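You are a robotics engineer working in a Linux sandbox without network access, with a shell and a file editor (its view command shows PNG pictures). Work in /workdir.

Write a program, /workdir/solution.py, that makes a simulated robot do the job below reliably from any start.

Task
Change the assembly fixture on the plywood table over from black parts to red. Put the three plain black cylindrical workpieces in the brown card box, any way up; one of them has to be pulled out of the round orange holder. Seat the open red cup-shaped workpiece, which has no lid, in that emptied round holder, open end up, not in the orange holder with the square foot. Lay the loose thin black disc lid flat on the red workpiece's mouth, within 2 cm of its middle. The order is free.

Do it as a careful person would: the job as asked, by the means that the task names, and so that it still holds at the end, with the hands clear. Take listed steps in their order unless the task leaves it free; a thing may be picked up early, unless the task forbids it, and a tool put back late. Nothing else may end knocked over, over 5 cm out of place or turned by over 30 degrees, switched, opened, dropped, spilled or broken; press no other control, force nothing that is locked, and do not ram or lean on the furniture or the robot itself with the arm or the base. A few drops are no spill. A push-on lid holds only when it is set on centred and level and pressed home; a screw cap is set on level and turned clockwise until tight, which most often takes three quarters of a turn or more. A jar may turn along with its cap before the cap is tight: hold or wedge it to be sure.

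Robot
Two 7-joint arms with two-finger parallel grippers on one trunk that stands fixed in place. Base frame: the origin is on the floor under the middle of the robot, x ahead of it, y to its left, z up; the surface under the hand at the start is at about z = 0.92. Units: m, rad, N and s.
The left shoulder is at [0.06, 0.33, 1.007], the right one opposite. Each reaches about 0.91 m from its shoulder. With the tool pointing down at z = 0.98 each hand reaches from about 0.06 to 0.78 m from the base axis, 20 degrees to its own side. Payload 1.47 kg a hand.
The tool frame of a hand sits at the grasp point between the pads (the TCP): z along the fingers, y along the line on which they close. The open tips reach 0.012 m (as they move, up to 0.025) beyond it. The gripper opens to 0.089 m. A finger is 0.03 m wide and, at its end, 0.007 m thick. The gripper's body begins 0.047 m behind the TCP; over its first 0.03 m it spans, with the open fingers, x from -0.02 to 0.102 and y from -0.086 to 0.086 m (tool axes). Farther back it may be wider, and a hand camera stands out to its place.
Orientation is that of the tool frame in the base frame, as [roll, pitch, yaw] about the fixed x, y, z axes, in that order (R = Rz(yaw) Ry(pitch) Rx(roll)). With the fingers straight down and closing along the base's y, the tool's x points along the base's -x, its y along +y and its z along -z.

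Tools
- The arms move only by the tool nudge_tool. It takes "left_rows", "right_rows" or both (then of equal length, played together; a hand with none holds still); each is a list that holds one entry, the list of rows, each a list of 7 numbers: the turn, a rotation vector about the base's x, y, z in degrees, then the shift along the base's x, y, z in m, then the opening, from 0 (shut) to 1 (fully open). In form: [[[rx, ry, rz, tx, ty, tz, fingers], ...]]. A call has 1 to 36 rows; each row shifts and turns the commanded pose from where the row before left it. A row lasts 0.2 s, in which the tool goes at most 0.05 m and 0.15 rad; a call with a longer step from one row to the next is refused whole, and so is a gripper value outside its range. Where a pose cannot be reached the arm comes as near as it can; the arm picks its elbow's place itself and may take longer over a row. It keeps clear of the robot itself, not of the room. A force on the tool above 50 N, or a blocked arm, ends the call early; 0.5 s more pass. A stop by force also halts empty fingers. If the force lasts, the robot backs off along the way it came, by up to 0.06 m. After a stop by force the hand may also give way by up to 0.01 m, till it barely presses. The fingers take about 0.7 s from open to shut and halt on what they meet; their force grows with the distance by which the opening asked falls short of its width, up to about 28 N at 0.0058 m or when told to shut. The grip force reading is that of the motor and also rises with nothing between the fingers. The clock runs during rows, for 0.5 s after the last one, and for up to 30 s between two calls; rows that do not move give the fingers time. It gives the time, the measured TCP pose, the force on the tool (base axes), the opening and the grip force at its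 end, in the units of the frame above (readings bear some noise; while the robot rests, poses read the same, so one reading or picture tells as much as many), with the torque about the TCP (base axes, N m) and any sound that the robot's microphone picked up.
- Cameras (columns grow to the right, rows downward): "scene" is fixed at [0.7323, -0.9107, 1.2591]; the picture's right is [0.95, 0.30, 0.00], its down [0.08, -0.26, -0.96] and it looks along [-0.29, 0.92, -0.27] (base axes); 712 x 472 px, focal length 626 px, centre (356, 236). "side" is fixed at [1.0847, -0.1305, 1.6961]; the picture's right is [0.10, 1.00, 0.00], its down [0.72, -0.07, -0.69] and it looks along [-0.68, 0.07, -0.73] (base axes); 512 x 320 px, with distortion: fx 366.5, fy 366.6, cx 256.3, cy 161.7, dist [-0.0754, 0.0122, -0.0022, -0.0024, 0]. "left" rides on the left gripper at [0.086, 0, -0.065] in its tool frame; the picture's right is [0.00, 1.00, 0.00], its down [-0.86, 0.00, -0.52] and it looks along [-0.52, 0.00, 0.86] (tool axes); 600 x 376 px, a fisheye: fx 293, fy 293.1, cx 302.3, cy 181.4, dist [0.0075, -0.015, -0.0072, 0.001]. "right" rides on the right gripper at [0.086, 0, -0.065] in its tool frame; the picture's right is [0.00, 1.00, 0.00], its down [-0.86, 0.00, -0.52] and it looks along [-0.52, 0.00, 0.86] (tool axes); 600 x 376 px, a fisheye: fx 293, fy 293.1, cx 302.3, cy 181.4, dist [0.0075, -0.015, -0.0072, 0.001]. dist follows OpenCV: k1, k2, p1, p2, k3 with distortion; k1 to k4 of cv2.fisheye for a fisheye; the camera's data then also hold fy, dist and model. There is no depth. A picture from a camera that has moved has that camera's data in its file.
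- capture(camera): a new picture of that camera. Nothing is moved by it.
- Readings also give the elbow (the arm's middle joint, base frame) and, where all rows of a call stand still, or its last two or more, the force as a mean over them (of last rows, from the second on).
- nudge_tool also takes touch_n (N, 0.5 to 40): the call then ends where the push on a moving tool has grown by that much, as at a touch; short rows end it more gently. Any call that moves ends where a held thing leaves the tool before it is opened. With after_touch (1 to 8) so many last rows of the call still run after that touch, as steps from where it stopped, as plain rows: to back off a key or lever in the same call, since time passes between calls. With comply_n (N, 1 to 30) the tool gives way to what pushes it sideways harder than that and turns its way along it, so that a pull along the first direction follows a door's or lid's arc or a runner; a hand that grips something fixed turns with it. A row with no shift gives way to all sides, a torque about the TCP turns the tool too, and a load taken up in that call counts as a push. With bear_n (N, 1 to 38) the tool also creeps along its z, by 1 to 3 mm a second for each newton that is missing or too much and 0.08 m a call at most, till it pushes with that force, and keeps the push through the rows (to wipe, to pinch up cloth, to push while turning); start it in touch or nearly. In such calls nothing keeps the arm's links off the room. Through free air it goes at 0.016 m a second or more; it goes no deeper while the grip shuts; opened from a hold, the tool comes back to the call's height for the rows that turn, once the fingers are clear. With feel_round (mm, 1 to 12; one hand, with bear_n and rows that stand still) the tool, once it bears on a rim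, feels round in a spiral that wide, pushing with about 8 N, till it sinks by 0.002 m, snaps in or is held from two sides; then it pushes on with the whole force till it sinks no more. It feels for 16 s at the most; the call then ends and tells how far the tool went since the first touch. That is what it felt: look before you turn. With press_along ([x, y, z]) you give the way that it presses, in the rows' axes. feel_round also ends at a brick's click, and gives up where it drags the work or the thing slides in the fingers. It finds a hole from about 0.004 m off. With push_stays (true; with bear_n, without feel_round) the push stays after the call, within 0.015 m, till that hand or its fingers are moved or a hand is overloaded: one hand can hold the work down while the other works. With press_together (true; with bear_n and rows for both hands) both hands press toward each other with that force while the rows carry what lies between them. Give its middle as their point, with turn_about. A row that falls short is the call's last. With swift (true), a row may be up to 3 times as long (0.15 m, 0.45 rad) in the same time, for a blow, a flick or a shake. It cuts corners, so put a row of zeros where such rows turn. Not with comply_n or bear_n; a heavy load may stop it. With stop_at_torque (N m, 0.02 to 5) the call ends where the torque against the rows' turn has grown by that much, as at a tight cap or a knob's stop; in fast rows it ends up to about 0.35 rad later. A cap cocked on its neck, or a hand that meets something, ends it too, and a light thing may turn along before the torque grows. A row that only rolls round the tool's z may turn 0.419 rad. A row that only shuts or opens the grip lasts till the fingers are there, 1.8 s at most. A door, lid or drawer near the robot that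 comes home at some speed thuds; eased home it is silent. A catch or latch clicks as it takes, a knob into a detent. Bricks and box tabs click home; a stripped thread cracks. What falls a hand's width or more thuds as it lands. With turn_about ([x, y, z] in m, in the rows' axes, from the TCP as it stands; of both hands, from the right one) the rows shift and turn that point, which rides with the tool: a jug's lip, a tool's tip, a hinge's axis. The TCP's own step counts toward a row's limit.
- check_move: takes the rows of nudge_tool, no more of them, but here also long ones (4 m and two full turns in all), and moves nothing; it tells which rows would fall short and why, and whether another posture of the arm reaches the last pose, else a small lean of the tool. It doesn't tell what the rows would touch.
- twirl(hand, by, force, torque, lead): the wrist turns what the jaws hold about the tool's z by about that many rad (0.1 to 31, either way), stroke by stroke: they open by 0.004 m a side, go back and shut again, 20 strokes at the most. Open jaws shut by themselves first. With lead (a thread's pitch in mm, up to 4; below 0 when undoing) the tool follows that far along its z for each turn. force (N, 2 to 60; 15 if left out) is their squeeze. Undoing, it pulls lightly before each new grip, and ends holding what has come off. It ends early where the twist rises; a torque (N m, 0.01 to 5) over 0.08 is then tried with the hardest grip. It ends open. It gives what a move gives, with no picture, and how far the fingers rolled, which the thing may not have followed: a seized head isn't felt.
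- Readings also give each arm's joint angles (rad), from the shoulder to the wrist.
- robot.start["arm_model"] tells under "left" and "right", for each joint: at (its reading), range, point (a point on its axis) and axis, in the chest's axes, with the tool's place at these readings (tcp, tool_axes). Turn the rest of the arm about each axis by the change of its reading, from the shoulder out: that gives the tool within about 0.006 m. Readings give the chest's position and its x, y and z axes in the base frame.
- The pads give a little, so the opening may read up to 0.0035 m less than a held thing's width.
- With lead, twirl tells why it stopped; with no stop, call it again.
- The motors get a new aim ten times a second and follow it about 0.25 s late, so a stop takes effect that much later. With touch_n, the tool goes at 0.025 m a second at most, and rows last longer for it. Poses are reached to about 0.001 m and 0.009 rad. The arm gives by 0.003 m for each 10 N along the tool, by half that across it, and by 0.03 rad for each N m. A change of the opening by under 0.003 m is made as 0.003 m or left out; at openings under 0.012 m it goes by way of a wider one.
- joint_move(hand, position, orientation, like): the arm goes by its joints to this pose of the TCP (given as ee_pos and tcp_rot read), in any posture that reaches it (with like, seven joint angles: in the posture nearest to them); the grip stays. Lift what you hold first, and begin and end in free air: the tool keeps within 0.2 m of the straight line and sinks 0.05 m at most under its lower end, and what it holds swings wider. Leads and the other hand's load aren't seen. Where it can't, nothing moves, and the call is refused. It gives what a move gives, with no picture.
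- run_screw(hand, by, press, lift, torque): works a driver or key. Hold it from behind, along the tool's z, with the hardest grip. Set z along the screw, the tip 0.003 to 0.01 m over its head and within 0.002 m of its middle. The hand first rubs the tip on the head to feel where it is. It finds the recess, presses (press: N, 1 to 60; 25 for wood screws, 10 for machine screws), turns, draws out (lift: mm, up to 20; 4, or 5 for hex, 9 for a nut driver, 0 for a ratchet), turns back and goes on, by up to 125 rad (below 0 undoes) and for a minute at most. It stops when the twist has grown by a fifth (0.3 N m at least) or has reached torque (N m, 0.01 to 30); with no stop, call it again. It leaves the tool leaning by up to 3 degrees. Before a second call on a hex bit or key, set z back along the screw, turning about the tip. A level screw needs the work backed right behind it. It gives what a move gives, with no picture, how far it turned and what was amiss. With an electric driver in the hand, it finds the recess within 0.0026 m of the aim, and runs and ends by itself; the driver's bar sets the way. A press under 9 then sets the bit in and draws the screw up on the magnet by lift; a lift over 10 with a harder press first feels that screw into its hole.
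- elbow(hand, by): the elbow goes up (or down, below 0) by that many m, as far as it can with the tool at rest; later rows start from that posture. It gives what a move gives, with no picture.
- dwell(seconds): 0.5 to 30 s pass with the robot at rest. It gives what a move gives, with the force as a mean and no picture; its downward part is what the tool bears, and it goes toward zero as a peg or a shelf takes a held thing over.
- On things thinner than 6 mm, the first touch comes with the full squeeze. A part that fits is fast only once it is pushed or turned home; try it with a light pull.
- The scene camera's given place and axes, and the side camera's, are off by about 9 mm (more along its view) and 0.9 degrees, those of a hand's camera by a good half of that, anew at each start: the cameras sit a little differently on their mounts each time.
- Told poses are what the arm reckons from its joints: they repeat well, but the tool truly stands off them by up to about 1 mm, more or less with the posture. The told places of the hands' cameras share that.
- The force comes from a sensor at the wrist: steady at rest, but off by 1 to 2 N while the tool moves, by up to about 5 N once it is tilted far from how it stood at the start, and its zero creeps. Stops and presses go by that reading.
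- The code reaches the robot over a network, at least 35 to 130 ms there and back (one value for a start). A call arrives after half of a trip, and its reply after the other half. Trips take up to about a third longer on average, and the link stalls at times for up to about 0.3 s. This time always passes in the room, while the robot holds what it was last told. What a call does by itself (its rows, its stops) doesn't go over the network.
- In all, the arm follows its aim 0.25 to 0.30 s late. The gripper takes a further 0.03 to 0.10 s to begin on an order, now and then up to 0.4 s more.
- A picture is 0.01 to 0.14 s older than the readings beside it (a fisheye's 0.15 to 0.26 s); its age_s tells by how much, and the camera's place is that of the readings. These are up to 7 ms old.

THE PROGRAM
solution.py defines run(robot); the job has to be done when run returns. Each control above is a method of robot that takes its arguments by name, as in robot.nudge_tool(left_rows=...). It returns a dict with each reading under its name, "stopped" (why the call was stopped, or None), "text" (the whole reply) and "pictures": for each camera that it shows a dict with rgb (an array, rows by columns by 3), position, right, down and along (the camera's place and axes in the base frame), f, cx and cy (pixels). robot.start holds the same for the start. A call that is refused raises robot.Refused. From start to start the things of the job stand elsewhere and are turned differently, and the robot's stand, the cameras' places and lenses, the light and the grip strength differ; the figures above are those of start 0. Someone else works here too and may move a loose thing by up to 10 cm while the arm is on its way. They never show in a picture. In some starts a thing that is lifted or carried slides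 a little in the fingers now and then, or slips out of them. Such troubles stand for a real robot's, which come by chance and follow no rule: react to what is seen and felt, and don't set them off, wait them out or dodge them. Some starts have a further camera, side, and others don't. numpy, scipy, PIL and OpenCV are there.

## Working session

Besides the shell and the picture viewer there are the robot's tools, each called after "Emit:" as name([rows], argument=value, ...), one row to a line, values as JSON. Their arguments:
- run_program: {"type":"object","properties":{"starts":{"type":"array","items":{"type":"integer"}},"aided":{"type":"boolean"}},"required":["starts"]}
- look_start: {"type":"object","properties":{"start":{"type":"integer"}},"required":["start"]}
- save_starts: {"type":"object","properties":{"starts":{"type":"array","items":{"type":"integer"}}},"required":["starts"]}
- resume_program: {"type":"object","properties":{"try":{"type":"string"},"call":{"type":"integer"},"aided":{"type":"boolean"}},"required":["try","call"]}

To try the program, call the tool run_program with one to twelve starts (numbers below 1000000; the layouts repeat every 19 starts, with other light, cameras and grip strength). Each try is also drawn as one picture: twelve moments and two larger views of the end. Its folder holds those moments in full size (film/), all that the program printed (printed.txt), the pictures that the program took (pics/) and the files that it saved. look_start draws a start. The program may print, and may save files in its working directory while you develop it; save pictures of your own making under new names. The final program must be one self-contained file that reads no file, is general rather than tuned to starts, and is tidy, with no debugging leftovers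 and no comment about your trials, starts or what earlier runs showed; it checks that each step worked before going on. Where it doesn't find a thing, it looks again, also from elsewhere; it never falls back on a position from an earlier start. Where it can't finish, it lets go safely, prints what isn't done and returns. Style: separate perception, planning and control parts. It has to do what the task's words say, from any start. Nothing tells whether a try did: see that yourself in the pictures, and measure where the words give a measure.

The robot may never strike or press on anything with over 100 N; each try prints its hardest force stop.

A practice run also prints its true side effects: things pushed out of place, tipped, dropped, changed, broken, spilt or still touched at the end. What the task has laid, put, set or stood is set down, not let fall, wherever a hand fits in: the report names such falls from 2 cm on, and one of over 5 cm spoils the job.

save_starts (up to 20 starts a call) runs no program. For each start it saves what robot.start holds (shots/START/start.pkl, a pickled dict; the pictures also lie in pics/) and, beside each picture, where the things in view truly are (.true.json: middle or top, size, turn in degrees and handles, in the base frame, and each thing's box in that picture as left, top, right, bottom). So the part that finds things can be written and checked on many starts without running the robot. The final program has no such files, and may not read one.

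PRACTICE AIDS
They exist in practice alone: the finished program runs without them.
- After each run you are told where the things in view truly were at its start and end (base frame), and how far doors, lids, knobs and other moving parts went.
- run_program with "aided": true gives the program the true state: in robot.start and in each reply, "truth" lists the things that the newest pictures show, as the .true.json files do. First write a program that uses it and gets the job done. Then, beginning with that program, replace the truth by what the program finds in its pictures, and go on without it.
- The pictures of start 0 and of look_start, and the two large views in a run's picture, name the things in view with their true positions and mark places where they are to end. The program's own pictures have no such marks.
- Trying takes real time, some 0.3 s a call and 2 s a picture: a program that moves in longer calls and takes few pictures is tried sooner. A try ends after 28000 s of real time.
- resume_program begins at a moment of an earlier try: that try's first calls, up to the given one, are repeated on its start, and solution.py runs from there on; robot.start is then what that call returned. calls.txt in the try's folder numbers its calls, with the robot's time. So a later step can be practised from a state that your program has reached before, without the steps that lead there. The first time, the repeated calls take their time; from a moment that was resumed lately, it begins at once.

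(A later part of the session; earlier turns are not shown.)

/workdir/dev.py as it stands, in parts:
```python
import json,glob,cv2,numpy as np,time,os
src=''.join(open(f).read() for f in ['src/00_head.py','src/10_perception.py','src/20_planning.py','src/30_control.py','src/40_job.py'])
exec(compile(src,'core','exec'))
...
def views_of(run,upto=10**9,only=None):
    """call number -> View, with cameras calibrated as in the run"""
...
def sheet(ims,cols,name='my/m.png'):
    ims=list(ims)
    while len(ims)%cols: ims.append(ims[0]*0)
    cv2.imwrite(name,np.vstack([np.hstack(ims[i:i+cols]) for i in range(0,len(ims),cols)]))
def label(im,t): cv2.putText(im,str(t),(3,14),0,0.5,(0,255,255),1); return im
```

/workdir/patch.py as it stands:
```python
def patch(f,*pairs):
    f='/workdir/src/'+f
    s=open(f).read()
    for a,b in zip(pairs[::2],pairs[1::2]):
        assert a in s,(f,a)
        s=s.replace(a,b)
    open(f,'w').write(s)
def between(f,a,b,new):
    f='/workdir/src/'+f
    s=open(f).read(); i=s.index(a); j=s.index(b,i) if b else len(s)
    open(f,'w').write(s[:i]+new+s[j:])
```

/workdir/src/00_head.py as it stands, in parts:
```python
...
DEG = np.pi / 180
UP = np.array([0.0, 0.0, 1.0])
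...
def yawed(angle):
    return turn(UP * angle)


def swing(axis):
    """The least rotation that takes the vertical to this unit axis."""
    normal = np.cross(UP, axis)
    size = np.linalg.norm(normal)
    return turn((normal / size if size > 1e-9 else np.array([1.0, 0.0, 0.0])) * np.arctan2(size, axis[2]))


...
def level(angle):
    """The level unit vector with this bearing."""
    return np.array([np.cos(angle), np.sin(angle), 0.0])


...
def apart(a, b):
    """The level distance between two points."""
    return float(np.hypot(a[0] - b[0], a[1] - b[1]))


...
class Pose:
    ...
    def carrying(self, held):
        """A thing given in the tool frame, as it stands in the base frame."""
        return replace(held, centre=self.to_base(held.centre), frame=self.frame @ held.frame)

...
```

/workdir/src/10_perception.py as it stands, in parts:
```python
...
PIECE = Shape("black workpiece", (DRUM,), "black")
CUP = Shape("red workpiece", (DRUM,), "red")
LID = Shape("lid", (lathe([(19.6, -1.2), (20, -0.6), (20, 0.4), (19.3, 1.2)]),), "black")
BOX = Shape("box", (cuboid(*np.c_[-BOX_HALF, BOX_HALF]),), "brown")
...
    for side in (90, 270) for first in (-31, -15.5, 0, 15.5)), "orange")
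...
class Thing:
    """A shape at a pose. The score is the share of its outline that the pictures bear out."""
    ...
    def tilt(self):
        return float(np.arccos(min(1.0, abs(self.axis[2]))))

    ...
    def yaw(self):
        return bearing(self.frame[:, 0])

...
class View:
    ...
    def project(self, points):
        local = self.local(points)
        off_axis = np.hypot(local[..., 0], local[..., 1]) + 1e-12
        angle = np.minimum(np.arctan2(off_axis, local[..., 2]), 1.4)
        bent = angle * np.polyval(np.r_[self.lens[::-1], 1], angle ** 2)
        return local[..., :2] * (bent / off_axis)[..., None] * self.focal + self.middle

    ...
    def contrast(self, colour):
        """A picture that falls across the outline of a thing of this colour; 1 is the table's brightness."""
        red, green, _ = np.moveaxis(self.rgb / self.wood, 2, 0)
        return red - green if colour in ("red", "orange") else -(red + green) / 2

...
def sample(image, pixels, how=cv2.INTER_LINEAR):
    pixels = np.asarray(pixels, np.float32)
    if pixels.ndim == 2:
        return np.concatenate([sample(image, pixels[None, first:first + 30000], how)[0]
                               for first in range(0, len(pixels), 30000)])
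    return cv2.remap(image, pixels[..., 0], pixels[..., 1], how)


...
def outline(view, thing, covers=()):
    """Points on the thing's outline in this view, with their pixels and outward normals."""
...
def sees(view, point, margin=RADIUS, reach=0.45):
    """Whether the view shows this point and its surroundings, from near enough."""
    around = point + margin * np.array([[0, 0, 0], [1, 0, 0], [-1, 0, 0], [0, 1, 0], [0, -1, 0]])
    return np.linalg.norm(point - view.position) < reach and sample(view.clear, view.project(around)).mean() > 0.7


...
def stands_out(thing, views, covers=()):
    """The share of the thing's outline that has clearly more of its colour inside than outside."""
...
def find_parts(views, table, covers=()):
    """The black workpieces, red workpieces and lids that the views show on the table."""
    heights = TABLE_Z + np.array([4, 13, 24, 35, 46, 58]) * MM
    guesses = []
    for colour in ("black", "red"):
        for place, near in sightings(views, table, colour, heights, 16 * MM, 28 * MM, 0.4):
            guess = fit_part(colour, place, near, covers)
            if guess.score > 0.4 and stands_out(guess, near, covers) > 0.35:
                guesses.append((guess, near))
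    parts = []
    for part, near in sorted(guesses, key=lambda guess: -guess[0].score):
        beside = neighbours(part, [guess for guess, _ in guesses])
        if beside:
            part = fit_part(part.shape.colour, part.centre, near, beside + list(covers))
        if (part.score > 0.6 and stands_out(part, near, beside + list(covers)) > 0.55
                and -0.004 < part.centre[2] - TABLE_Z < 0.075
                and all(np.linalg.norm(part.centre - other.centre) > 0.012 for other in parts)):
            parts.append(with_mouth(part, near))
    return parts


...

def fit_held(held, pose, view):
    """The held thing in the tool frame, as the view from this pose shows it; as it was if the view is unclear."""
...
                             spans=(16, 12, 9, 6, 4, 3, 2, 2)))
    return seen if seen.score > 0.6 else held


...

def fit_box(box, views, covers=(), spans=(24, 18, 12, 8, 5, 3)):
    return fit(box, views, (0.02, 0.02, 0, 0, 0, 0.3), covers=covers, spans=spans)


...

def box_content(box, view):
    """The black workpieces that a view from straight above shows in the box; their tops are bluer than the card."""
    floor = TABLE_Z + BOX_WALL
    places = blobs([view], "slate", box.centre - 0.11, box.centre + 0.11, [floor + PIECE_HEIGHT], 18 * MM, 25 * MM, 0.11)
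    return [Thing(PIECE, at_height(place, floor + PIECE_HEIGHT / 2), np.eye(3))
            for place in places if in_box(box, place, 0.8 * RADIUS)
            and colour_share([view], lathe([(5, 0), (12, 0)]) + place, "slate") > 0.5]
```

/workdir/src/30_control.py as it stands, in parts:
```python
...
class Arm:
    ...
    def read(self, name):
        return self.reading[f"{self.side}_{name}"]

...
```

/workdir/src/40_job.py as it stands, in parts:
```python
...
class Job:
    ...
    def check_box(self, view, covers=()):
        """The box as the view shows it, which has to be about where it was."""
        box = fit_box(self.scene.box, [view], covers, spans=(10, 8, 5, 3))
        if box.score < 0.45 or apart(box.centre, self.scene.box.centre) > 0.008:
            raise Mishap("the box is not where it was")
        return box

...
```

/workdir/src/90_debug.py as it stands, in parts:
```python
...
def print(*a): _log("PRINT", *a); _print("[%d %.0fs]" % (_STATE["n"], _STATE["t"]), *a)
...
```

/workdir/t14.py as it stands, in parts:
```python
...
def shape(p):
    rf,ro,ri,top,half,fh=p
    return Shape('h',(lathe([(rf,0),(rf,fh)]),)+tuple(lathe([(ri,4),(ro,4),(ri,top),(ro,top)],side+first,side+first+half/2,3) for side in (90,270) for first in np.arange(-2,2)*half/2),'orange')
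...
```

```bash
cd /workdir && python3 - <<'E'
exec(open('patch.py').read())
patch('10_perception.py','guess.score > 0.4 and stands_out(guess, near, covers) > 0.35','guess.score > 0.4 and stands_out(guess, near, covers) > 0.6',
'part.score > 0.6 and stands_out(part, near, beside + list(covers)) > 0.55','part.score > 0.55 and stands_out(part, near, beside + list(covers)) > 0.8',
'spans=(24, 18, 12, 8, 5, 3)','spans=(24, 18, 12, 8, 5, 4)')
patch('40_job.py','spans=(10, 8, 5, 3))\n        if box.score < 0.45','spans=(10, 8, 6, 5))\n        if box.score < 0.4')
E
cat > t20.py <<'E'
from dev import *
import re,sys
def nums(s): return np.array(list(map(float,re.findall(r'-?\d+\.\d*',s))))
def parse(l):
    m=re.search(r'(black|red w|lid|round|box)\[([^]]*)\] tilt(\S+)@(\S+) yaw(\S+) s(\S+)',l)
    if not m: return None
    sh={'black':PIECE,'red w':CUP,'lid':LID,'round':HOLDER,'box':BOX}[m.group(1)]; t,b=float(m.group(3))*DEG,float(m.group(4))*DEG
    return Thing(sh,nums(m.group(2))/1000,swing(np.sin(t)*level(b)+np.cos(t)*UP)@yawed(float(m.group(5))*DEG),float(m.group(6)))
if __name__=='__main__':
  for run in sorted(glob.glob('runs/'+sys.argv[1])):
    log=open(run+'/log.txt').read().splitlines(); H=None; out=[]; bx=[]
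    ns={int(l.split()[0]) for l in log if ' refit' in l or 'fit_box' in l}; V=views_of(run,only=ns)
    for l in log:
        n=int(l.split()[0])
        if '_holder' in l and parse(l): H=parse(l)
        if ' refit' in l and parse(l):
            p=parse(l); cov=[H] if apart(p.centre,H.centre)<0.01 and p.shape is PIECE else []
            out.append('%s%s%.2f/%.2f'%(p.shape.name[0],'H' if apart(p.centre,H.centre)<0.01 else '',p.score,stands_out(p,[V[n]],cov)))
        if 'fit_box' in l: bx.append(fit_box(parse(l),[V[n]],spans=(10,8,6,5)).score)
    print(run[5:],' '.join(o for o in out if min(nums(o))<0.85),'box min %.2f'%min(bx))
E
python3 t20.py '010*'; python3 - <<'E'
import os; os.chdir('/workdir')
from dev import *
run='runs/010_start18'; V=views_of(run,only=set(range(18,26))|set(range(90,102))|set(range(137,152)))
P=np.array([0.48,-0.1,0.94]); ims=[]
for n in sorted(V):
    v=V[n]
    if v.side=='right' and sees(v,P,reach=0.3):
        c=v.project(P[None])[0].astype(int); x=np.clip(c[0]-150,0,300); y=np.clip(c[1]-110,0,156); ims.append(label(v.rgb[y:y+220,x:x+300,::-1].astype(np.uint8).copy(),n))
sheet(ims,4)
E
```

```text
010_start10 b0.90/0.84 b0.87/0.79 box min 0.88
010_start11 b0.83/0.80 lH0.77/0.98 box min 0.86
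010_start12 b0.87/0.84 b0.85/0.80 b0.78/1.00 lH0.83/1.00 box min 0.66
010_start13 b0.74/0.82 b0.84/0.79 b0.80/1.00 r0.76/1.00 l0.82/1.00 lH0.84/1.00 box min 0.44
010_start14 b0.84/0.86 b0.68/0.81 l0.67/0.96 lH0.79/0.97 lH0.77/0.96 lH0.82/0.96 lH0.78/0.97 box min 0.67
010_start15 b0.91/0.84 b0.85/0.79 box min 0.79
010_start16 b0.90/0.82 lH0.83/0.97 box min 0.84
010_start17 b0.83/0.85 b0.85/0.82 b0.57/1.00 lH0.72/0.98 box min 0.59
010_start18 b0.89/0.84 b0.82/0.80 b0.80/1.00 b0.75/0.96 lH0.80/1.00 box min 0.69
010_start9 b0.78/1.00 lH0.81/0.98 box min 0.86
```

View /workdir/my/m.png

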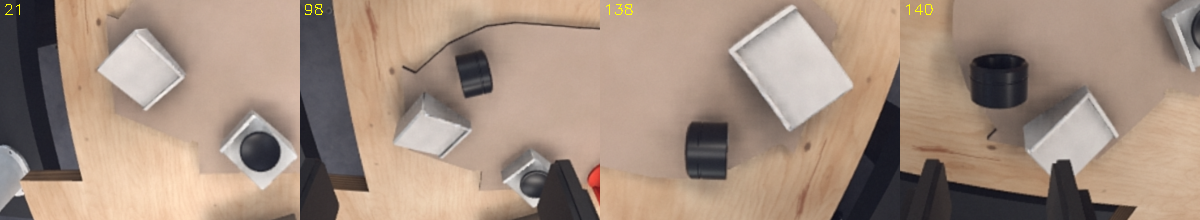

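```bash
cd /workdir && cat > t21.py <<'E'
from t20 import *
def so(thing,view,covers,reach,thr):
    _,px,nr=outline(view,thing,covers); im=view.contrast('brown')
    return np.mean(sample(im,px-reach*nr)-sample(im,px+reach*nr)>thr)
rows=[]
for run in sorted(glob.glob('runs/010*')+glob.glob('runs/009*')):
    log=open(run+'/log.txt').read().splitlines()
    idx=[i for i,l in enumerate(log) if 'fit_box' in l]; V=views_of(run,only={int(log[i].split()[0]) for i in idx}); B=None
    for i in idx:
        v=V[int(log[i].split()[0])]; top='box_content' in log[i+1]
        if top: B=parse(log[i])
        cov=[] if top else [v.tool.carrying(Thing(PIECE,np.array([0,0,0.0238]),np.eye(3)))]
        r=[top]
        for reach,thr in ((5,0.06),(8,0.08),(11,0.1)):
            r+=[so(B,v,cov,reach,thr)]+[max(so(replace(B,centre=B.centre+d*level(B.yaw+a)),v,cov,reach,thr) for a in np.arange(8)*np.pi/4) for d in (0.01,0.03)]
        rows.append(r)
rows=np.array(rows,float)
for top in (0,1):
    R=rows[rows[:,0]==top][:,1:]; print(top,len(R)); print(np.percentile(R,[0,10,50,90,100],axis=0))
E
python3 t21.py
```

```text
0 49
[[0.72 0.58 0.43 0.72 0.77 0.44 0.72 0.79 0.44]
 [0.76 0.7  0.45 0.76 0.83 0.47 0.76 0.83 0.48]
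 [0.99 0.9  0.61 0.98 0.93 0.62 0.97 0.95 0.63]
 [1.   0.97 0.8  1.   0.98 0.82 1.   0.98 0.83]
 [1.   0.99 0.84 1.   0.99 0.89 1.   0.99 0.91]]
1 93
[[0.95 0.69 0.41 0.96 0.72 0.41 0.95 0.89 0.42]
 [0.98 0.71 0.43 0.99 0.75 0.43 0.97 0.92 0.42]
 [1.   0.75 0.45 1.   0.79 0.45 1.   0.94 0.45]
 [1.   0.78 0.48 1.   0.83 0.49 1.   0.95 0.48]
 [1.   0.85 0.51 1.   0.85 0.51 1.   0.97 0.5 ]]
```

```bash
cd /workdir && cat > t22.py <<'E'
from t20 import *
for run in sorted(glob.glob('runs/010*')+glob.glob('runs/009*')):
    log=open(run+'/log.txt').read().splitlines()
    i=max(i for i,l in enumerate(log) if ' grip ' in l and 'lid' in l)
    g=parse(log[i].split('] ',4)[-1] if False else log[i][log[i].rindex('lid['):]); looks=[parse(l).centre[::2]*1000 for l in log[i-1:] if 'fit_held' in l]; sc=[parse(l).score for l in log[i-1:] if 'fit_held' in l]
    t=[l for l in log[i:] if 'feel' in l and 'True' in l][-1]; z=nums(t.split('P[')[1])[2]
    print(run[5:],'grip',g.centre[::2]*1000,'looks',*looks,sc,'true z %.1f'%(z-960.7))
E
python3 t22.py
```

```text
009_start10 grip [-0.5 21.1] looks [-0.5 21.1] [-0.6 20.5] [-0.9 19.5] [-0.9 19.7] [0.95, 1.0, 0.96, 0.94] true z 20.3
009_start5 grip [ 0.  20.8] looks [ 0.6 19.5] [ 0.3 20.3] [ 0.3 19.7] [0.65, 1.0, 1.0] true z 20.6
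009_start6 grip [-0.  20.7] looks [ 0.9 19.5] [ 0.7 19.6] [ 1.  19.8] [0.85, 0.96, 0.89] true z 20.7
009_start7 grip [ 0.6 20.7] looks [ 1.  19.7] [ 1.1 19.2] [ 0.2 19.4] [0.85, 1.0, 0.86] true z 19.4
009_start8 grip [ 0.1 20.3] looks [ 0.7 18.4] [ 0.8 19. ] [ 0.  18.3] [0.66, 1.0, 1.0] true z 18.4
009_start9 grip [-0.3 21.2] looks [ 0.2 20.1] [ 0.3 19.9] [ 0.6 19.9] [0.99, 1.0, 1.0] true z 20.7
010_start10 grip [-0.2 20.7] looks [ 0.8 18.8] [-0.2 20.5] [-0.6 19.5] [0.63, 1.0, 1.0] true z 20.7
010_start11 grip [ 0.3 20.6] looks [ 0.4 19. ] [ 0.7 19.7] [-0.4 18.4] [0.78, 1.0, 0.93] true z 19.2
010_start12 grip [ 0.3 21. ] looks [ 1.3 18.6] [ 0.8 20. ] [ 0.4 19.8] [0.66, 1.0, 0.88] true z 21.8
010_start13 grip [-0.1 21.2] looks [ 0.4 20. ] [-0.6 21.7] [-1.7 22.1] [0.72, 0.79, 0.83] true z 22.0
010_start14 grip [-0.4 20.7] looks [ 0.3 20. ] [ 0.5 19.6] [ 1.1 19.5] [0.94, 1.0, 0.99] true z 21.1
010_start15 grip [-0.2 20.7] looks [ 1.  19.2] [ 0.7 20. ] [ 0.1 20.1] [0.7, 1.0, 0.88] true z 22.3
010_start16 grip [ 0.1 20.7] looks [ 0.9 19. ] [ 0.4 20. ] [-0.2 18.8] [0.74, 0.86, 0.78] true z 20.1
010_start17 grip [-0.2 21.5] looks [-0.2 21.5] [-0.2 22.1] [-0.2 22.1] [0.89, 0.99, 0.89] true z 20.9
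010_start18 grip [-0.2 20.9] looks [ 0.3 18.5] [-0.2 20.5] [ 0.2 20.5] [0.66, 1.0, 0.84] true z 22.6
010_start9 grip [-0.3 21. ] looks [ 1.5 18.9] [ 1.2 20.5] [ 1.7 19.7] [0.64, 1.0, 0.86] true z 20.0
```

```bash
cd /workdir && wc -l src/* && cat src/00_head.py src/10_perception.py
```

```text
  111 src/00_head.py
  612 src/10_perception.py
  267 src/20_planning.py
  169 src/30_control.py
  300 src/40_job.py
   57 src/90_debug.py
   37 src/exp_arm.py
 1553 total
"""Changes the assembly fixture over from black parts to red.

Perception finds the parts by fitting their outlines in the hand cameras' pictures,
planning chooses grips and places, control moves the arms, and the job ties them together.
Units are metres, radians and newtons, in the base frame unless said otherwise.
"""
import itertools
from dataclasses import dataclass, field, replace

import cv2
import numpy as np
from scipy.ndimage import binary_fill_holes, distance_transform_edt, gaussian_filter1d
from scipy.optimize import least_squares
from scipy.spatial.transform import Rotation

MM = 0.001
DEG = np.pi / 180
UP = np.array([0.0, 0.0, 1.0])

TABLE_Z = 0.92
SHOULDER = {"left": np.array([0.06, 0.33, 1.007]), "right": np.array([0.06, -0.33, 1.007])}
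FULL_GAP = 89 * MM
WORK_AREA = (0.25, -0.62), (0.92, 0.62)


def turn(vector):
    """The rotation matrix of a rotation vector."""
    return Rotation.from_rotvec(vector).as_matrix()


def rotvec(matrix):
    return Rotation.from_matrix(matrix).as_rotvec()


def yawed(angle):
    return turn(UP * angle)


def swing(axis):
    """The least rotation that takes the vertical to this unit axis."""
    normal = np.cross(UP, axis)
    size = np.linalg.norm(normal)
    return turn((normal / size if size > 1e-9 else np.array([1.0, 0.0, 0.0])) * np.arctan2(size, axis[2]))


def bearing(vector):
    return np.arctan2(vector[1], vector[0])


def level(angle):
    """The level unit vector with this bearing."""
    return np.array([np.cos(angle), np.sin(angle), 0.0])


def wrap(angle):
    return (angle + np.pi) % (2 * np.pi) - np.pi


def at_height(point, z):
    return np.array([point[0], point[1], z])


def apart(a, b):
    """The level distance between two points."""
    return float(np.hypot(a[0] - b[0], a[1] - b[1]))


def tool_frame(yaw, back=UP):
    """Tool axes with the camera's side at this bearing and the wrist in the direction back."""
    return swing(back) @ yawed(yaw) @ np.diag([1.0, -1.0, -1.0])


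def leaning_frame(yaw, lean):
    """Tool axes with the camera's side at this bearing and the wrist leaned away from that side."""
    return tool_frame(yaw) @ turn([0, lean, 0])


def tool_yaw(frame):
    return bearing(swing(-frame[:, 2]).T @ frame[:, 0])


def unit(vector):
    return vector / np.linalg.norm(vector)


@dataclass(frozen=True, eq=False)
class Pose:
    """The place of a TCP and its tool axes."""
    position: np.ndarray
    frame: np.ndarray

    def shifted(self, shift):
        return Pose(self.position + shift, self.frame)

    def backed(self, distance):
        """Drawn back along the fingers."""
        return self.shifted(-distance * self.frame[:, 2])

    def raised_to(self, z):
        return Pose(at_height(self.position, max(z, self.position[2])), self.frame)

    def to_base(self, points):
        return points @ self.frame.T + self.position

    def carrying(self, held):
        """A thing given in the tool frame, as it stands in the base frame."""
        return replace(held, centre=self.to_base(held.centre), frame=self.frame @ held.frame)

    def gripping(self, thing):
        """A thing given in the base frame, as it stands in the tool frame."""
        return replace(thing, centre=(thing.centre - self.position) @ self.frame, frame=self.frame.T @ thing.frame)

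# ---------------------------------------------------------------------------- the parts and the hand

RADIUS = 20 * MM            # of the workpieces and the lid
PIECE_HEIGHT = 25 * MM
LID_EDGE = 2.4 * MM         # thickness of the lid's brim
LID_BOSS = 3.5 * MM         # the boss under the brim
LID_GAP = 2.4 * MM          # between the brim and the mouth that it lies on
HOLDER_FLOOR = 6 * MM       # heights over the holder's foot
HOLDER_TOP = 46 * MM
HOLDER_BORE = 20.5 * MM     # radius inside its two walls
BOX_HALF = np.array([60, 50, 30]) * MM
BOX_WALL = 3 * MM
FINGER_HALF_WIDTH = 15 * MM


def tip_reach(gap):
    """How far the fingertips stand beyond the TCP at this opening."""
    return float(np.interp(gap / MM, [0, 18, 39, 49, 58, 71, 89],
                           [24.3, 25.0, 24.0, 22.7, 21.3, 18.2, 12.2])) * MM


def lathe(profile, first=0, last=360, count=41):
    """Corners of a solid turned from (radius, height) pairs in mm, between two angles in degrees."""
    angles = np.linspace(first, last, count) * DEG
    return np.vstack([np.c_[r * np.cos(angles), r * np.sin(angles), np.full(count, z)]
                      for r, z in profile]) * MM


def cuboid(xs, ys, zs):
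    return np.array(list(itertools.product(xs, ys, zs)))


@dataclass(frozen=True, eq=False)
class Shape:
    """A kind of thing: its convex solids, and the colour that sets it off from the table."""
    name: str
    solids: tuple
    colour: str


DRUM = lathe([(19.3, -12.5), (20, -11.8), (20, 11.8), (19.3, 12.5)])
PIECE = Shape("black workpiece", (DRUM,), "black")
CUP = Shape("red workpiece", (DRUM,), "red")
LID = Shape("lid", (lathe([(19.6, -1.2), (20, -0.6), (20, 0.4), (19.3, 1.2)]),), "black")
BOX = Shape("box", (cuboid(*np.c_[-BOX_HALF, BOX_HALF]),), "brown")
HOLDER = Shape("round holder", (lathe([(26, 0), (26, 6)]),) + tuple(
    lathe([(20.8, 4), (25.9, 4), (20.8, 45.8), (25.9, 45.8)], side + first, side + first + 15.5, 3)
    for side in (90, 270) for first in (-31, -15.5, 0, 15.5)), "orange")


@dataclass(eq=False)
class Thing:
    """A shape at a pose. The score is the share of its outline that the pictures bear out."""
    shape: Shape
    centre: np.ndarray
    frame: np.ndarray
    score: float = 0.0

    @property
    def axis(self):
        return self.frame[:, 2]

    @property
    def tilt(self):
        return float(np.arccos(min(1.0, abs(self.axis[2]))))

    @property
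    def yaw(self):
        return bearing(self.frame[:, 0])

    def solids(self):
        return [solid @ self.frame.T + self.centre for solid in self.shape.solids]


def finger_solids(gap):
    """Convex solids round both fingers and their links, in the tool frame."""
    tip, half = tip_reach(gap), gap / 2
    solids = []
    for side in (-1, 1):
        solids.append(cuboid((-0.017, 0.017), side * (half + np.array([-0.0005, 0.016])), (tip - 0.05, tip + 0.001)))
        solids.append(cuboid((-0.017, 0.017), side * (half + np.array([-0.004, 0.05])), (tip - 0.08, tip - 0.035)))
    return solids


# ---------------------------------------------------------------------------- perception

class Camera:
    """What has been learnt of a hand's camera."""

    def __init__(self):
        self.offset = np.zeros(6)   # shift and turn from its told pose, in its own axes
        self.wood = None            # the table's colour as it sees it
        self.calibrated = False


class View:
    """One picture of a hand's fisheye camera, with the solids of the hand that block its sight."""

    def __init__(self, picture, camera, blinds):
        self.rgb = np.asarray(picture["rgb"], np.float32)
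        self.camera, self.blinds = camera, blinds
        self.told_position = np.array(picture["position"], float)
        self.told_frame = turn(rotvec(np.array([picture["right"], picture["down"], picture["along"]]).T))
        self.focal = np.array([picture["f"], picture.get("fy", picture["f"])])
        self.middle = np.array([picture["cx"], picture["cy"]])
        self.lens = np.array(picture["dist"], float)
        self.update()

    def update(self):
        """Takes over the camera's newest calibration."""
        self.position, self.frame = self.pose(self.camera.offset)
        clear = np.zeros(self.rgb.shape[:2], np.uint8)
        cv2.circle(clear, tuple(self.middle.astype(int)), int(0.98 * self.focal[0]), 1, -1)
        clear[:2] = clear[-18:] = clear[:, :2] = clear[:, -2:] = 0
        for solid in self.blinds:
            cv2.fillConvexPoly(clear, cv2.convexHull(self.project(solid).round().astype(np.int32)), 0)
        self.clear = clear.astype(np.float32)
        colours = self.rgb[::4, ::4][clear[::4, ::4] > 0]
        red, green, blue = colours.T
        warm = (red > 1.04 * blue) & (green > 0.6 * red) & (green >= np.percentile(green, 60))
        self.wood = np.median(colours[warm], axis=0) if warm.sum() > 50 else np.array([150.0, 128.0, 110.0])
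        self.likeness = self.colour_maps()

    def pose(self, offset):
        return self.told_position + self.told_frame @ offset[:3], self.told_frame @ turn(offset[3:6])

    def local(self, points):
        return (points - self.position) @ self.frame

    def project(self, points):
        local = self.local(points)
        off_axis = np.hypot(local[..., 0], local[..., 1]) + 1e-12
        angle = np.minimum(np.arctan2(off_axis, local[..., 2]), 1.4)
        bent = angle * np.polyval(np.r_[self.lens[::-1], 1], angle ** 2)
        return local[..., :2] * (bent / off_axis)[..., None] * self.focal + self.middle

    def sight_lines(self, pixels):
        """Unit vectors through these pixels, in the camera's axes."""
        flat = (pixels - self.middle) / self.focal
        bent = np.linalg.norm(flat, axis=1) + 1e-12
        angle = bent
        for _ in range(8):
            angle = bent / np.polyval(np.r_[self.lens[::-1], 1], angle ** 2)
        return np.c_[flat * (np.sin(angle) / bent)[:, None], np.cos(angle)]

    def contrast(self, colour):
        """A picture that falls across the outline of a thing of this colour; 1 is the table's brightness."""
        red, green, _ = np.moveaxis(self.rgb / self.wood, 2, 0)
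        return red - green if colour in ("red", "orange") else -(red + green) / 2

    def colour_maps(self):
        """For each colour a picture of how well each pixel has it, from 0 to 1."""
        wood = self.wood if self.camera.wood is None else self.camera.wood * self.wood[1] / self.camera.wood[1]
        relative = (cv2.GaussianBlur(self.rgb, (0, 0), 1.0) / wood + 0.02).astype(np.float32)
        shade = relative[..., 1]
        redness, blueness = np.log(relative[..., 0] / shade), np.log(relative[..., 2] / shade)
        reddish, cool = ramp(redness, 0.35, 0.6), ramp(blueness - redness, 0.14, 0.26)
        return {"black": ramp(shade, 0.7, 0.5) * ramp(redness, 0.3, 0.15) * cool,
                "brown": ramp(shade, 0.85, 0.65) * ramp(redness, 0.3, 0.2),
                "table": ramp(shade, 0.55, 0.7) * ramp(redness, 0.35, 0.25) * (1 - cool),
                "slate": ramp(relative[..., 2] - relative[..., 0], 0.0, 0.2),
                "bright": ramp(relative[..., 0], 0.0, 1.0),
                "red": reddish * ramp(blueness, 0.14, 0.28),
                "orange": reddish * ramp(blueness, 0.28, 0.14)}


def ramp(values, zero, one):
    return np.clip((values - zero) / (one - zero), 0, 1).astype(np.float32)


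def sample(image, pixels, how=cv2.INTER_LINEAR):
    pixels = np.asarray(pixels, np.float32)
    if pixels.ndim == 2:
        return np.concatenate([sample(image, pixels[None, first:first + 30000], how)[0]
                               for first in range(0, len(pixels), 30000)])
    return cv2.remap(image, pixels[..., 0], pixels[..., 1], how)


def plane_grid(low, high, cell, z):
    xs, ys = np.meshgrid(np.arange(low[0], high[0], cell), np.arange(low[1], high[1], cell))
    return np.dstack([xs, ys, np.full(xs.shape, z)])


def wood_grain(view, grid):
    """The picture laid on the table's plane: its fine grain, and where there is nothing but grain."""
    pixels = view.project(grid)
    shade = np.log(sample(view.rgb[..., 1:].mean(axis=2), pixels, cv2.INTER_CUBIC).clip(0) + 5)
    grain = cv2.GaussianBlur(shade, (0, 0), 1.0) - cv2.GaussianBlur(shade, (0, 0), 4.0)
    near = np.linalg.norm(grid - view.position, axis=2) < 0.42
    bare = (sample(view.likeness["table"] * view.clear, pixels) > 0.5) & (abs(grain) < 0.07) & near
    return grain, cv2.erode(bare.astype(np.uint8), np.ones((37, 37))) > 0


def grain_shift(patch, window):
    """Where the patch lies in the window, from its middle, in cells; None without a sharp match."""
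    match = cv2.matchTemplate(window, patch, cv2.TM_CCOEFF_NORMED)
    row, column = np.unravel_index(match.argmax(), match.shape)
    if match[row, column] < 0.55 or min(row, column) == 0 or max(row, column) == len(match) - 1:
        return None
    m = match[row - 1:row + 2, column - 1:column + 2].astype(float)
    slope = np.array([m[1, 2] - m[1, 0], m[2, 1] - m[0, 1]]) / 2
    skew = (m[0, 2] + m[2, 0] - m[0, 0] - m[2, 2]) / 4
    bend = np.array([[2 * m[1, 1] - m[1, 2] - m[1, 0], skew], [skew, 2 * m[1, 1] - m[2, 1] - m[0, 1]]])
    if np.linalg.eigvalsh(bend)[0] < 0.01:
        return None
    return np.linalg.solve(bend, slope) + np.array([column, row]) - len(match) // 2


def grain_matches(views, grid, cell, span):
    """Pairs of views with the sight lines in which both see the same spots of grain."""
    grains = [wood_grain(view, grid) for view in views]
    half, edge = 16, 16 + span
    pairs = []
    for a, b in itertools.combinations(range(len(views)), 2):
        shared = (grains[a][1] & grains[b][1])[edge:-edge:24, edge:-edge:24]
        spots = []
        for row, column in np.argwhere(shared) * 24 + edge:
            shift = grain_shift(grains[a][0][row - half:row + half + 1, column - half:column + half + 1],
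                                grains[b][0][row - edge:row + edge + 1, column - edge:column + edge + 1])
            if shift is not None:
                spots.append((grid[row, column], grid[row, column] + np.r_[shift * cell, 0]))
        if spots:
            pairs.append([(views[k], views[k].sight_lines(views[k].project(points)))
                          for k, points in zip((a, b), np.swapaxes(spots, 0, 1))])
    return pairs


def calibrate(views):
    """Finds how the camera sits on its mount: so that the table's grain lines up in these views."""
    camera, cell = views[0].camera, 0.8 * MM
    camera.wood = np.median([view.wood for view in views], axis=0)
    places = np.array([view.position[:2] for view in views])
    grid = plane_grid(places.min(axis=0) - 0.17, places.max(axis=0) + 0.17, cell, TABLE_Z)
    spread = np.r_[np.full(3, 5 * MM), np.full(3, 0.5 * DEG)]

    def spots(view, lines, offset):
        position, frame = view.pose(offset)
        lines = lines @ frame.T
        return (position + lines * (TABLE_Z - position[2]) / lines[:, 2:])[:, :2]

    def misses(offset):
        gaps = [(spots(*a, offset) - spots(*b, offset)).ravel() / MM for a, b in pairs]
        return np.concatenate(gaps + [0.3 * offset / spread])

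    for span, scale in ((36, 6.0), (10, 1.0), (3, 0.3)):
        pairs = grain_matches(views, grid, cell, span)
        if sum(len(a[1]) for a, _ in pairs) < 25:
            return
        camera.offset = least_squares(misses, camera.offset, loss="cauchy", f_scale=scale, x_scale=spread).x
        for view in views:
            view.update()
    camera.calibrated = np.median(abs(misses(camera.offset))) < 0.7
< truncated lines 374-441 >
...normals).sum(axis=2) * 1e5).T)
            offsets.append(edge_offsets(image, pixels, normals, span))
        if not rates:
            return replace(thing, score=0.0)
        rates, offsets = np.vstack(rates) * slack[free], np.concatenate(offsets)
        found = np.isfinite(offsets)
        rates, offsets, step = rates[found], offsets[found], np.zeros(len(moved))
        for _ in range(6):
            weights = 0.3 / (1 + ((offsets - rates @ step) / (span / 4)) ** 2)
            step = np.linalg.solve(rates.T @ (rates * weights[:, None]) + np.eye(len(step)),
                                   rates.T @ (weights * offsets) - moved)
        moved += step
        change = np.zeros(6)
        change[free] = step * slack[free]
        thing = Thing(thing.shape, thing.centre + axes @ change[:3], turn(axes @ change[3:]) @ thing.frame,
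                      float((abs(offsets - rates @ step) < 0.45 * span).sum() / len(found)))
    return thing


def sees(view, point, margin=RADIUS, reach=0.45):
    """Whether the view shows this point and its surroundings, from near enough."""
    around = point + margin * np.array([[0, 0, 0], [1, 0, 0], [-1, 0, 0], [0, 1, 0], [0, -1, 0]])
    return np.linalg.norm(point - view.position) < reach and sample(view.clear, view.project(around)).mean() > 0.7


def blobs(views, colour, low, high, heights, inner, outer, least):
    """Places where the views agree on a patch of this colour that fills the inner radius but not the outer."""
    cell = inner / 7
    size = np.arange(-int(outer / cell) - 2, int(outer / cell) + 3) * cell
    radii = np.hypot(*np.meshgrid(size, size))
    disc, ring = radii < inner, abs(radii - outer) < 1.5 * cell
    kernel = (disc / disc.sum() - ring / ring.sum()).astype(np.float32)
    maps = [np.dstack([view.likeness[colour] * view.clear, view.clear]) for view in views]
    peaks = []
    for z in heights:
        grid = plane_grid(low, high, cell, z)
        total = np.zeros(grid.shape[:2] + (2,), np.float32)
        for view, layers in zip(views, maps):
            nearness = np.exp(-(np.linalg.norm(grid - view.position, axis=2) / 0.25) ** 2).astype(np.float32)
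            total += sample(layers, view.project(grid)) * nearness[..., None]
        rating = cv2.filter2D(total[..., 0] / (total[..., 1] + 0.003), -1, kernel)
        tops = (rating > least) & (rating == cv2.dilate(rating, np.ones((7, 7))))
        peaks += [(rating[row, column], grid[row, column]) for row, column in np.argwhere(tops)]
    places = []
    for _, place in sorted(peaks, key=lambda peak: -peak[0]):
        if all(apart(place, other) > 1.5 * inner for other in places):
            places.append(place)
    return places


def best_of(things):
    return max(things, key=lambda thing: thing.score, default=None)


def nearest_views(views, point, margin=RADIUS):
    """The nearest views of the point, all of one camera if that has enough of them."""
    showing = sorted((view for view in views if sees(view, point, margin)),
                     key=lambda view: np.linalg.norm(view.position - point))
    own = [view for view in showing if view.camera is showing[0].camera]
    return (own if len(own) >= 3 else showing)[:4]


def sightings(views, table, colour, heights, inner, outer, least, margin=RADIUS):
    """The patches of this colour over the table that two views or more show, each with its nearest views."""
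    places = [place for place in blobs(views, colour, *WORK_AREA, heights, inner, outer, least) if table.holds(place)]
    pairs = [(place, nearest_views(views, place, margin)) for place in places]
    return [(place, near) for place, near in pairs if len(near) >= 2]


def colour_share(views, points, colour):
    """How much of these points the views show in this colour."""
    pixels = [view.project(points) for view in views]
    seen = np.array([sample(view.clear, spots) for view, spots in zip(views, pixels)])
    like = np.array([sample(view.likeness[colour], spots) for view, spots in zip(views, pixels)])
    return float((seen * like).sum() / (seen.sum() + 1e-6))


class Table:
    """The table top as a survey shows it, in cells of a grid: its extent, its bare parts, and what stands on it."""
    CELL = 2 * MM

    def __init__(self, views):
        self.grid = plane_grid(*WORK_AREA, self.CELL, TABLE_Z)
        seen, bare = self.backdrop(views, self.grid)
        free = (seen & bare).any(axis=0)
        self.extent = binary_fill_holes(self.closed(~self.closed(~free, 0.008), 0.04))
        self.to_mark = self.distances(free & ((seen & ~bare).sum(axis=0) < 2))
        covered = ~self.closed(free, 0.007)
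        self.to_thing = self.distances(~covered)
        # Nothing stands as high as a point behind which some view shows bare table.
        self.heights = np.where(covered | ~self.extent, 2 * BOX_HALF[2], 0.0)
        covered &= self.distances(self.extent) > 0.012
        for height in np.arange(15, 136, 15) * MM:
            if covered.any():
                self.heights[covered] = height
                seen, bare = self.backdrop(views, self.grid[covered] + UP * height)
                covered[covered] = ~(seen & bare).any(axis=0)

    @staticmethod
    def backdrop(views, points):
        """For each view and point: whether the view shows it, and whether it shows bare table there."""
        pixels = [view.project(points) for view in views]
        seen = [(sample(view.clear, spots) > 0.99) & (np.linalg.norm(points - view.position, axis=-1) < 0.42)
                for view, spots in zip(views, pixels)]
        bare = [sample(cv2.erode(view.likeness["table"], np.ones((3, 3))), spots) > 0.5
                for view, spots in zip(views, pixels)]
        return np.array(seen), np.array(bare)

    def distances(self, mask):
        return distance_transform_edt(mask) * self.CELL

    def closed(self, mask, radius):
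        """The mask with its gaps of up to this radius filled."""
        return self.distances(self.distances(~mask) <= radius) > radius

    def cells(self, points):
        index = np.round((points[..., :2] - self.grid[0, 0, :2]) / self.CELL).astype(int)
        return index[..., 1].clip(0, self.grid.shape[0] - 1), index[..., 0].clip(0, self.grid.shape[1] - 1)

    def holds(self, place):
        return self.extent[self.cells(lathe([(15, 0)], count=9) + place)].any()

    def limit_height(self, thing, height=None):
        """Takes note that nothing stands higher than this where the thing is; by default, than its top."""
        corners = np.vstack(thing.solids())
        reach = np.linalg.norm(corners[:, :2] - thing.centre[:2], axis=1).max() + 0.006
        under = np.linalg.norm(self.grid[..., :2] - thing.centre[:2], axis=2) < reach
        height = corners[:, 2].max() - TABLE_Z if height is None else height
        self.heights[under] = np.minimum(self.heights[under], height)

    def tops(self, points):
        """The z up to which things may stand at these points."""
        return TABLE_Z + self.heights[self.cells(points)]


def stands_out(thing, views, covers=()):
    """The share of the thing's outline that has clearly more of its colour inside than outside."""
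    marks = []
    for view in views:
        _, pixels, normals = outline(view, thing, covers)
        if len(pixels):
            image = view.contrast(thing.shape.colour)
            marks += list(sample(image, pixels - 3 * normals) - sample(image, pixels + 3.5 * normals) > 0.12)
    return float(np.mean(marks)) if len(marks) > 20 else 0.0


def fit_workpiece(shape, place, views, covers=()):
    """The workpiece at this place, standing or else leaning or lying on its side."""
    standing = Thing(shape, at_height(place, TABLE_Z + PIECE_HEIGHT / 2), np.eye(3))
    standing = fit(standing, views, (0.01, 0.01, 0.003, 0, 0, 0), covers=covers)
    if standing.score > 0.8:
        return standing
    tries = [fit(Thing(shape, place, np.eye(3)), views, (0.01, 0.01, 0.01, 0.2, 0.2, 0), covers=covers)]
    tries += [fit(Thing(shape, at_height(place, TABLE_Z + RADIUS), swing(level(yaw))), views,
                  (0.01, 0.01, 0.004, 0, 0, 0.5), covers=covers) for yaw in np.arange(0, 180, 45) * DEG]
    other = best_of(tries)
    return other if other.score > standing.score + 0.08 else standing


def fit_part(colour, place, views, covers=()):
    """The workpiece or lid of this colour that suits the views best at this place."""
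    if colour == "red":
        return fit_workpiece(CUP, place, views, covers)
    lid = fit(Thing(LID, place, np.eye(3)), views, (0.01, 0.01, 0.01, 0.3, 0.3, 0), covers=covers,
              spans=(9, 8, 6, 4, 3, 2, 2))
    return best_of([fit_workpiece(PIECE, place, views, covers), lid])


def neighbours(thing, things):
    return [other for other in things if 0.03 < apart(other.centre, thing.centre) < 0.08]


def find_parts(views, table, covers=()):
    """The black workpieces, red workpieces and lids that the views show on the table."""
    heights = TABLE_Z + np.array([4, 13, 24, 35, 46, 58]) * MM
    guesses = []
    for colour in ("black", "red"):
        for place, near in sightings(views, table, colour, heights, 16 * MM, 28 * MM, 0.4):
            guess = fit_part(colour, place, near, covers)
            if guess.score > 0.4 and stands_out(guess, near, covers) > 0.6:
                guesses.append((guess, near))
    parts = []
    for part, near in sorted(guesses, key=lambda guess: -guess[0].score):
        beside = neighbours(part, [guess for guess, _ in guesses])
        if beside:
            part = fit_part(part.shape.colour, part.centre, near, beside + list(covers))
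        if (part.score > 0.55 and stands_out(part, near, beside + list(covers)) > 0.8
                and -0.004 < part.centre[2] - TABLE_Z < 0.075
                and all(np.linalg.norm(part.centre - other.centre) > 0.012 for other in parts)):
            parts.append(with_mouth(part, near))
    return parts


def hollow(view, centre, axis):
    """Whether the end of a red workpiece that faces along this axis is open: darker inside than on its rim."""
    end = centre + axis * PIECE_HEIGHT / 2
    rim, inside = (lathe([(radius, 0) for radius in radii]) @ swing(axis).T + end for radii in ((17.5,), (6, 9, 12)))
    return colour_share([view], inside, "bright") < 0.8 * colour_share([view], rim, "bright")


def with_mouth(part, views):
    """A red workpiece with its axis pointing out of its mouth; any other part as it is."""
    if part.shape is not CUP:
        return part
    view = max(views, key=lambda view: abs(unit(view.position - part.centre) @ part.axis))
    facing = part.axis * np.sign((view.position - part.centre) @ part.axis)
    return replace(part, frame=swing(facing if hollow(view, part.centre, facing) else -facing))


def refit(part, views, covers=()):
    """The part fitted afresh in near views; None if it isn't there any more."""
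    shift = 0.004 if len(views) > 1 else 0.0005
    tip = 0.1 if len(views) > 1 and (part.shape is LID or part.tilt > 0) else 0
    part = fit(part, views, (0.006, 0.006, shift, tip, tip, tip), covers=covers, spans=(12, 9, 6, 4, 3, 2, 2))
    return part if part.score > 0.5 and stands_out(part, views, covers) > 0.5 else None


def fit_held(held, pose, view):
    """The held thing in the tool frame, as the view from this pose shows it; as it was if the view is unclear."""
    seen = pose.gripping(fit(pose.carrying(held), [view], (0.002, 0.002, 0.004, 0, 0.05, 0), axes=pose.frame,
                             spans=(16, 12, 9, 6, 4, 3, 2, 2)))
    return seen if seen.score > 0.6 else held


def has_slid(before, after):
    """Whether two looks at a held thing differ by more than their scatter."""
    return np.linalg.norm((after.centre - before.centre)[::2]) > 1.5 * MM or after.axis @ before.axis < np.cos(5 * DEG)


def seated(shape, holder):
    """A workpiece as it stands in the holder, or the lid as it lies on that workpiece."""
    height = PIECE_HEIGHT + LID_GAP + LID_EDGE / 2 if shape is LID else PIECE_HEIGHT / 2
    return Thing(shape, holder.centre + UP * (HOLDER_FLOOR + height), np.eye(3))


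def lies_flat(lid, holder):
    """Whether the lid lies level on the workpiece in the holder."""
    miss = lid.centre - seated(LID, holder).centre
    return lid.tilt < 7 * DEG and abs(miss[2]) < 5 * MM and np.hypot(*miss[:2]) < 0.01


def fit_holder(holder, views, filled, covers=(), spans=(8, 6, 4, 3, 2, 2)):
    sink = 0.004 if len(views) > 1 else 0
    for some in (spans[:-2], spans[-2:]):
        content = [seated(PIECE, holder)] if filled else []
        holder = fit(holder, views, (0.01, 0.01, sink, 0, 0, 0.4), covers=content + list(covers), spans=some)
    return holder


def find_holder(views, table):
    """The orange holder with the round foot, or None."""
    tries = [fit_holder(Thing(HOLDER, at_height(place, TABLE_Z + 0.004), yawed(yaw)), near, filled)
             for place, near in sightings(views, table, "orange", [TABLE_Z + 0.015], 27 * MM, 48 * MM, 0.15, 0.03)
             for yaw in np.arange(0, 180, 30) * DEG for filled in (True, False)]
    return best_of([holder for holder in tries if holder.score > 0.55])


def holder_content(holder, view):
    """The shapes in the holder, from the bottom up, as a view through the gap between its walls shows them."""
    floor = holder.centre + UP * HOLDER_FLOOR
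    facing = bearing(view.position - floor) / DEG
    flank = lathe([(20, 12), (20, 15), (20, 18)], facing - 30, facing + 30, 13) + floor
    top = lathe([(radius, PIECE_HEIGHT / MM) for radius in (5, 9, 13, 17.5)]) + floor
    if colour_share([view], top, "black") > 0.5:
        return [CUP, LID] if colour_share([view], flank, "bright") > 0.5 else [PIECE]
    is_cup = colour_share([view], top, "red") > 0.5 and hollow(view, seated(CUP, holder).centre, UP)
    return [CUP] if is_cup else []


def fit_box(box, views, covers=(), spans=(24, 18, 12, 8, 5, 4)):
    return fit(box, views, (0.02, 0.02, 0, 0, 0, 0.3), covers=covers, spans=spans)


def find_box(views, table):
    """The card box, or None."""
    tries = [fit_box(Thing(BOX, place, yawed(yaw)), near)
             for place, near in sightings(views, table, "brown", [TABLE_Z + BOX_HALF[2]], 48 * MM, 90 * MM, 0.3, 0.04)
             for yaw in np.arange(0, 180, 22.5) * DEG]
    return best_of([box for box in tries if box.score > 0.45])


def in_box(box, point, margin=0.0):
    return bool(np.all(abs((point - box.centre) @ box.frame) < BOX_HALF - margin))


def box_content(box, view):
    """The black workpieces that a view from straight above shows in the box; their tops are bluer than the card."""
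    floor = TABLE_Z + BOX_WALL
    places = blobs([view], "slate", box.centre - 0.11, box.centre + 0.11, [floor + PIECE_HEIGHT], 18 * MM, 25 * MM, 0.11)
    return [Thing(PIECE, at_height(place, floor + PIECE_HEIGHT / 2), np.eye(3))
            for place in places if in_box(box, place, 0.8 * RADIUS)
            and colour_share([view], lathe([(5, 0), (12, 0)]) + place, "slate") > 0.5]
```

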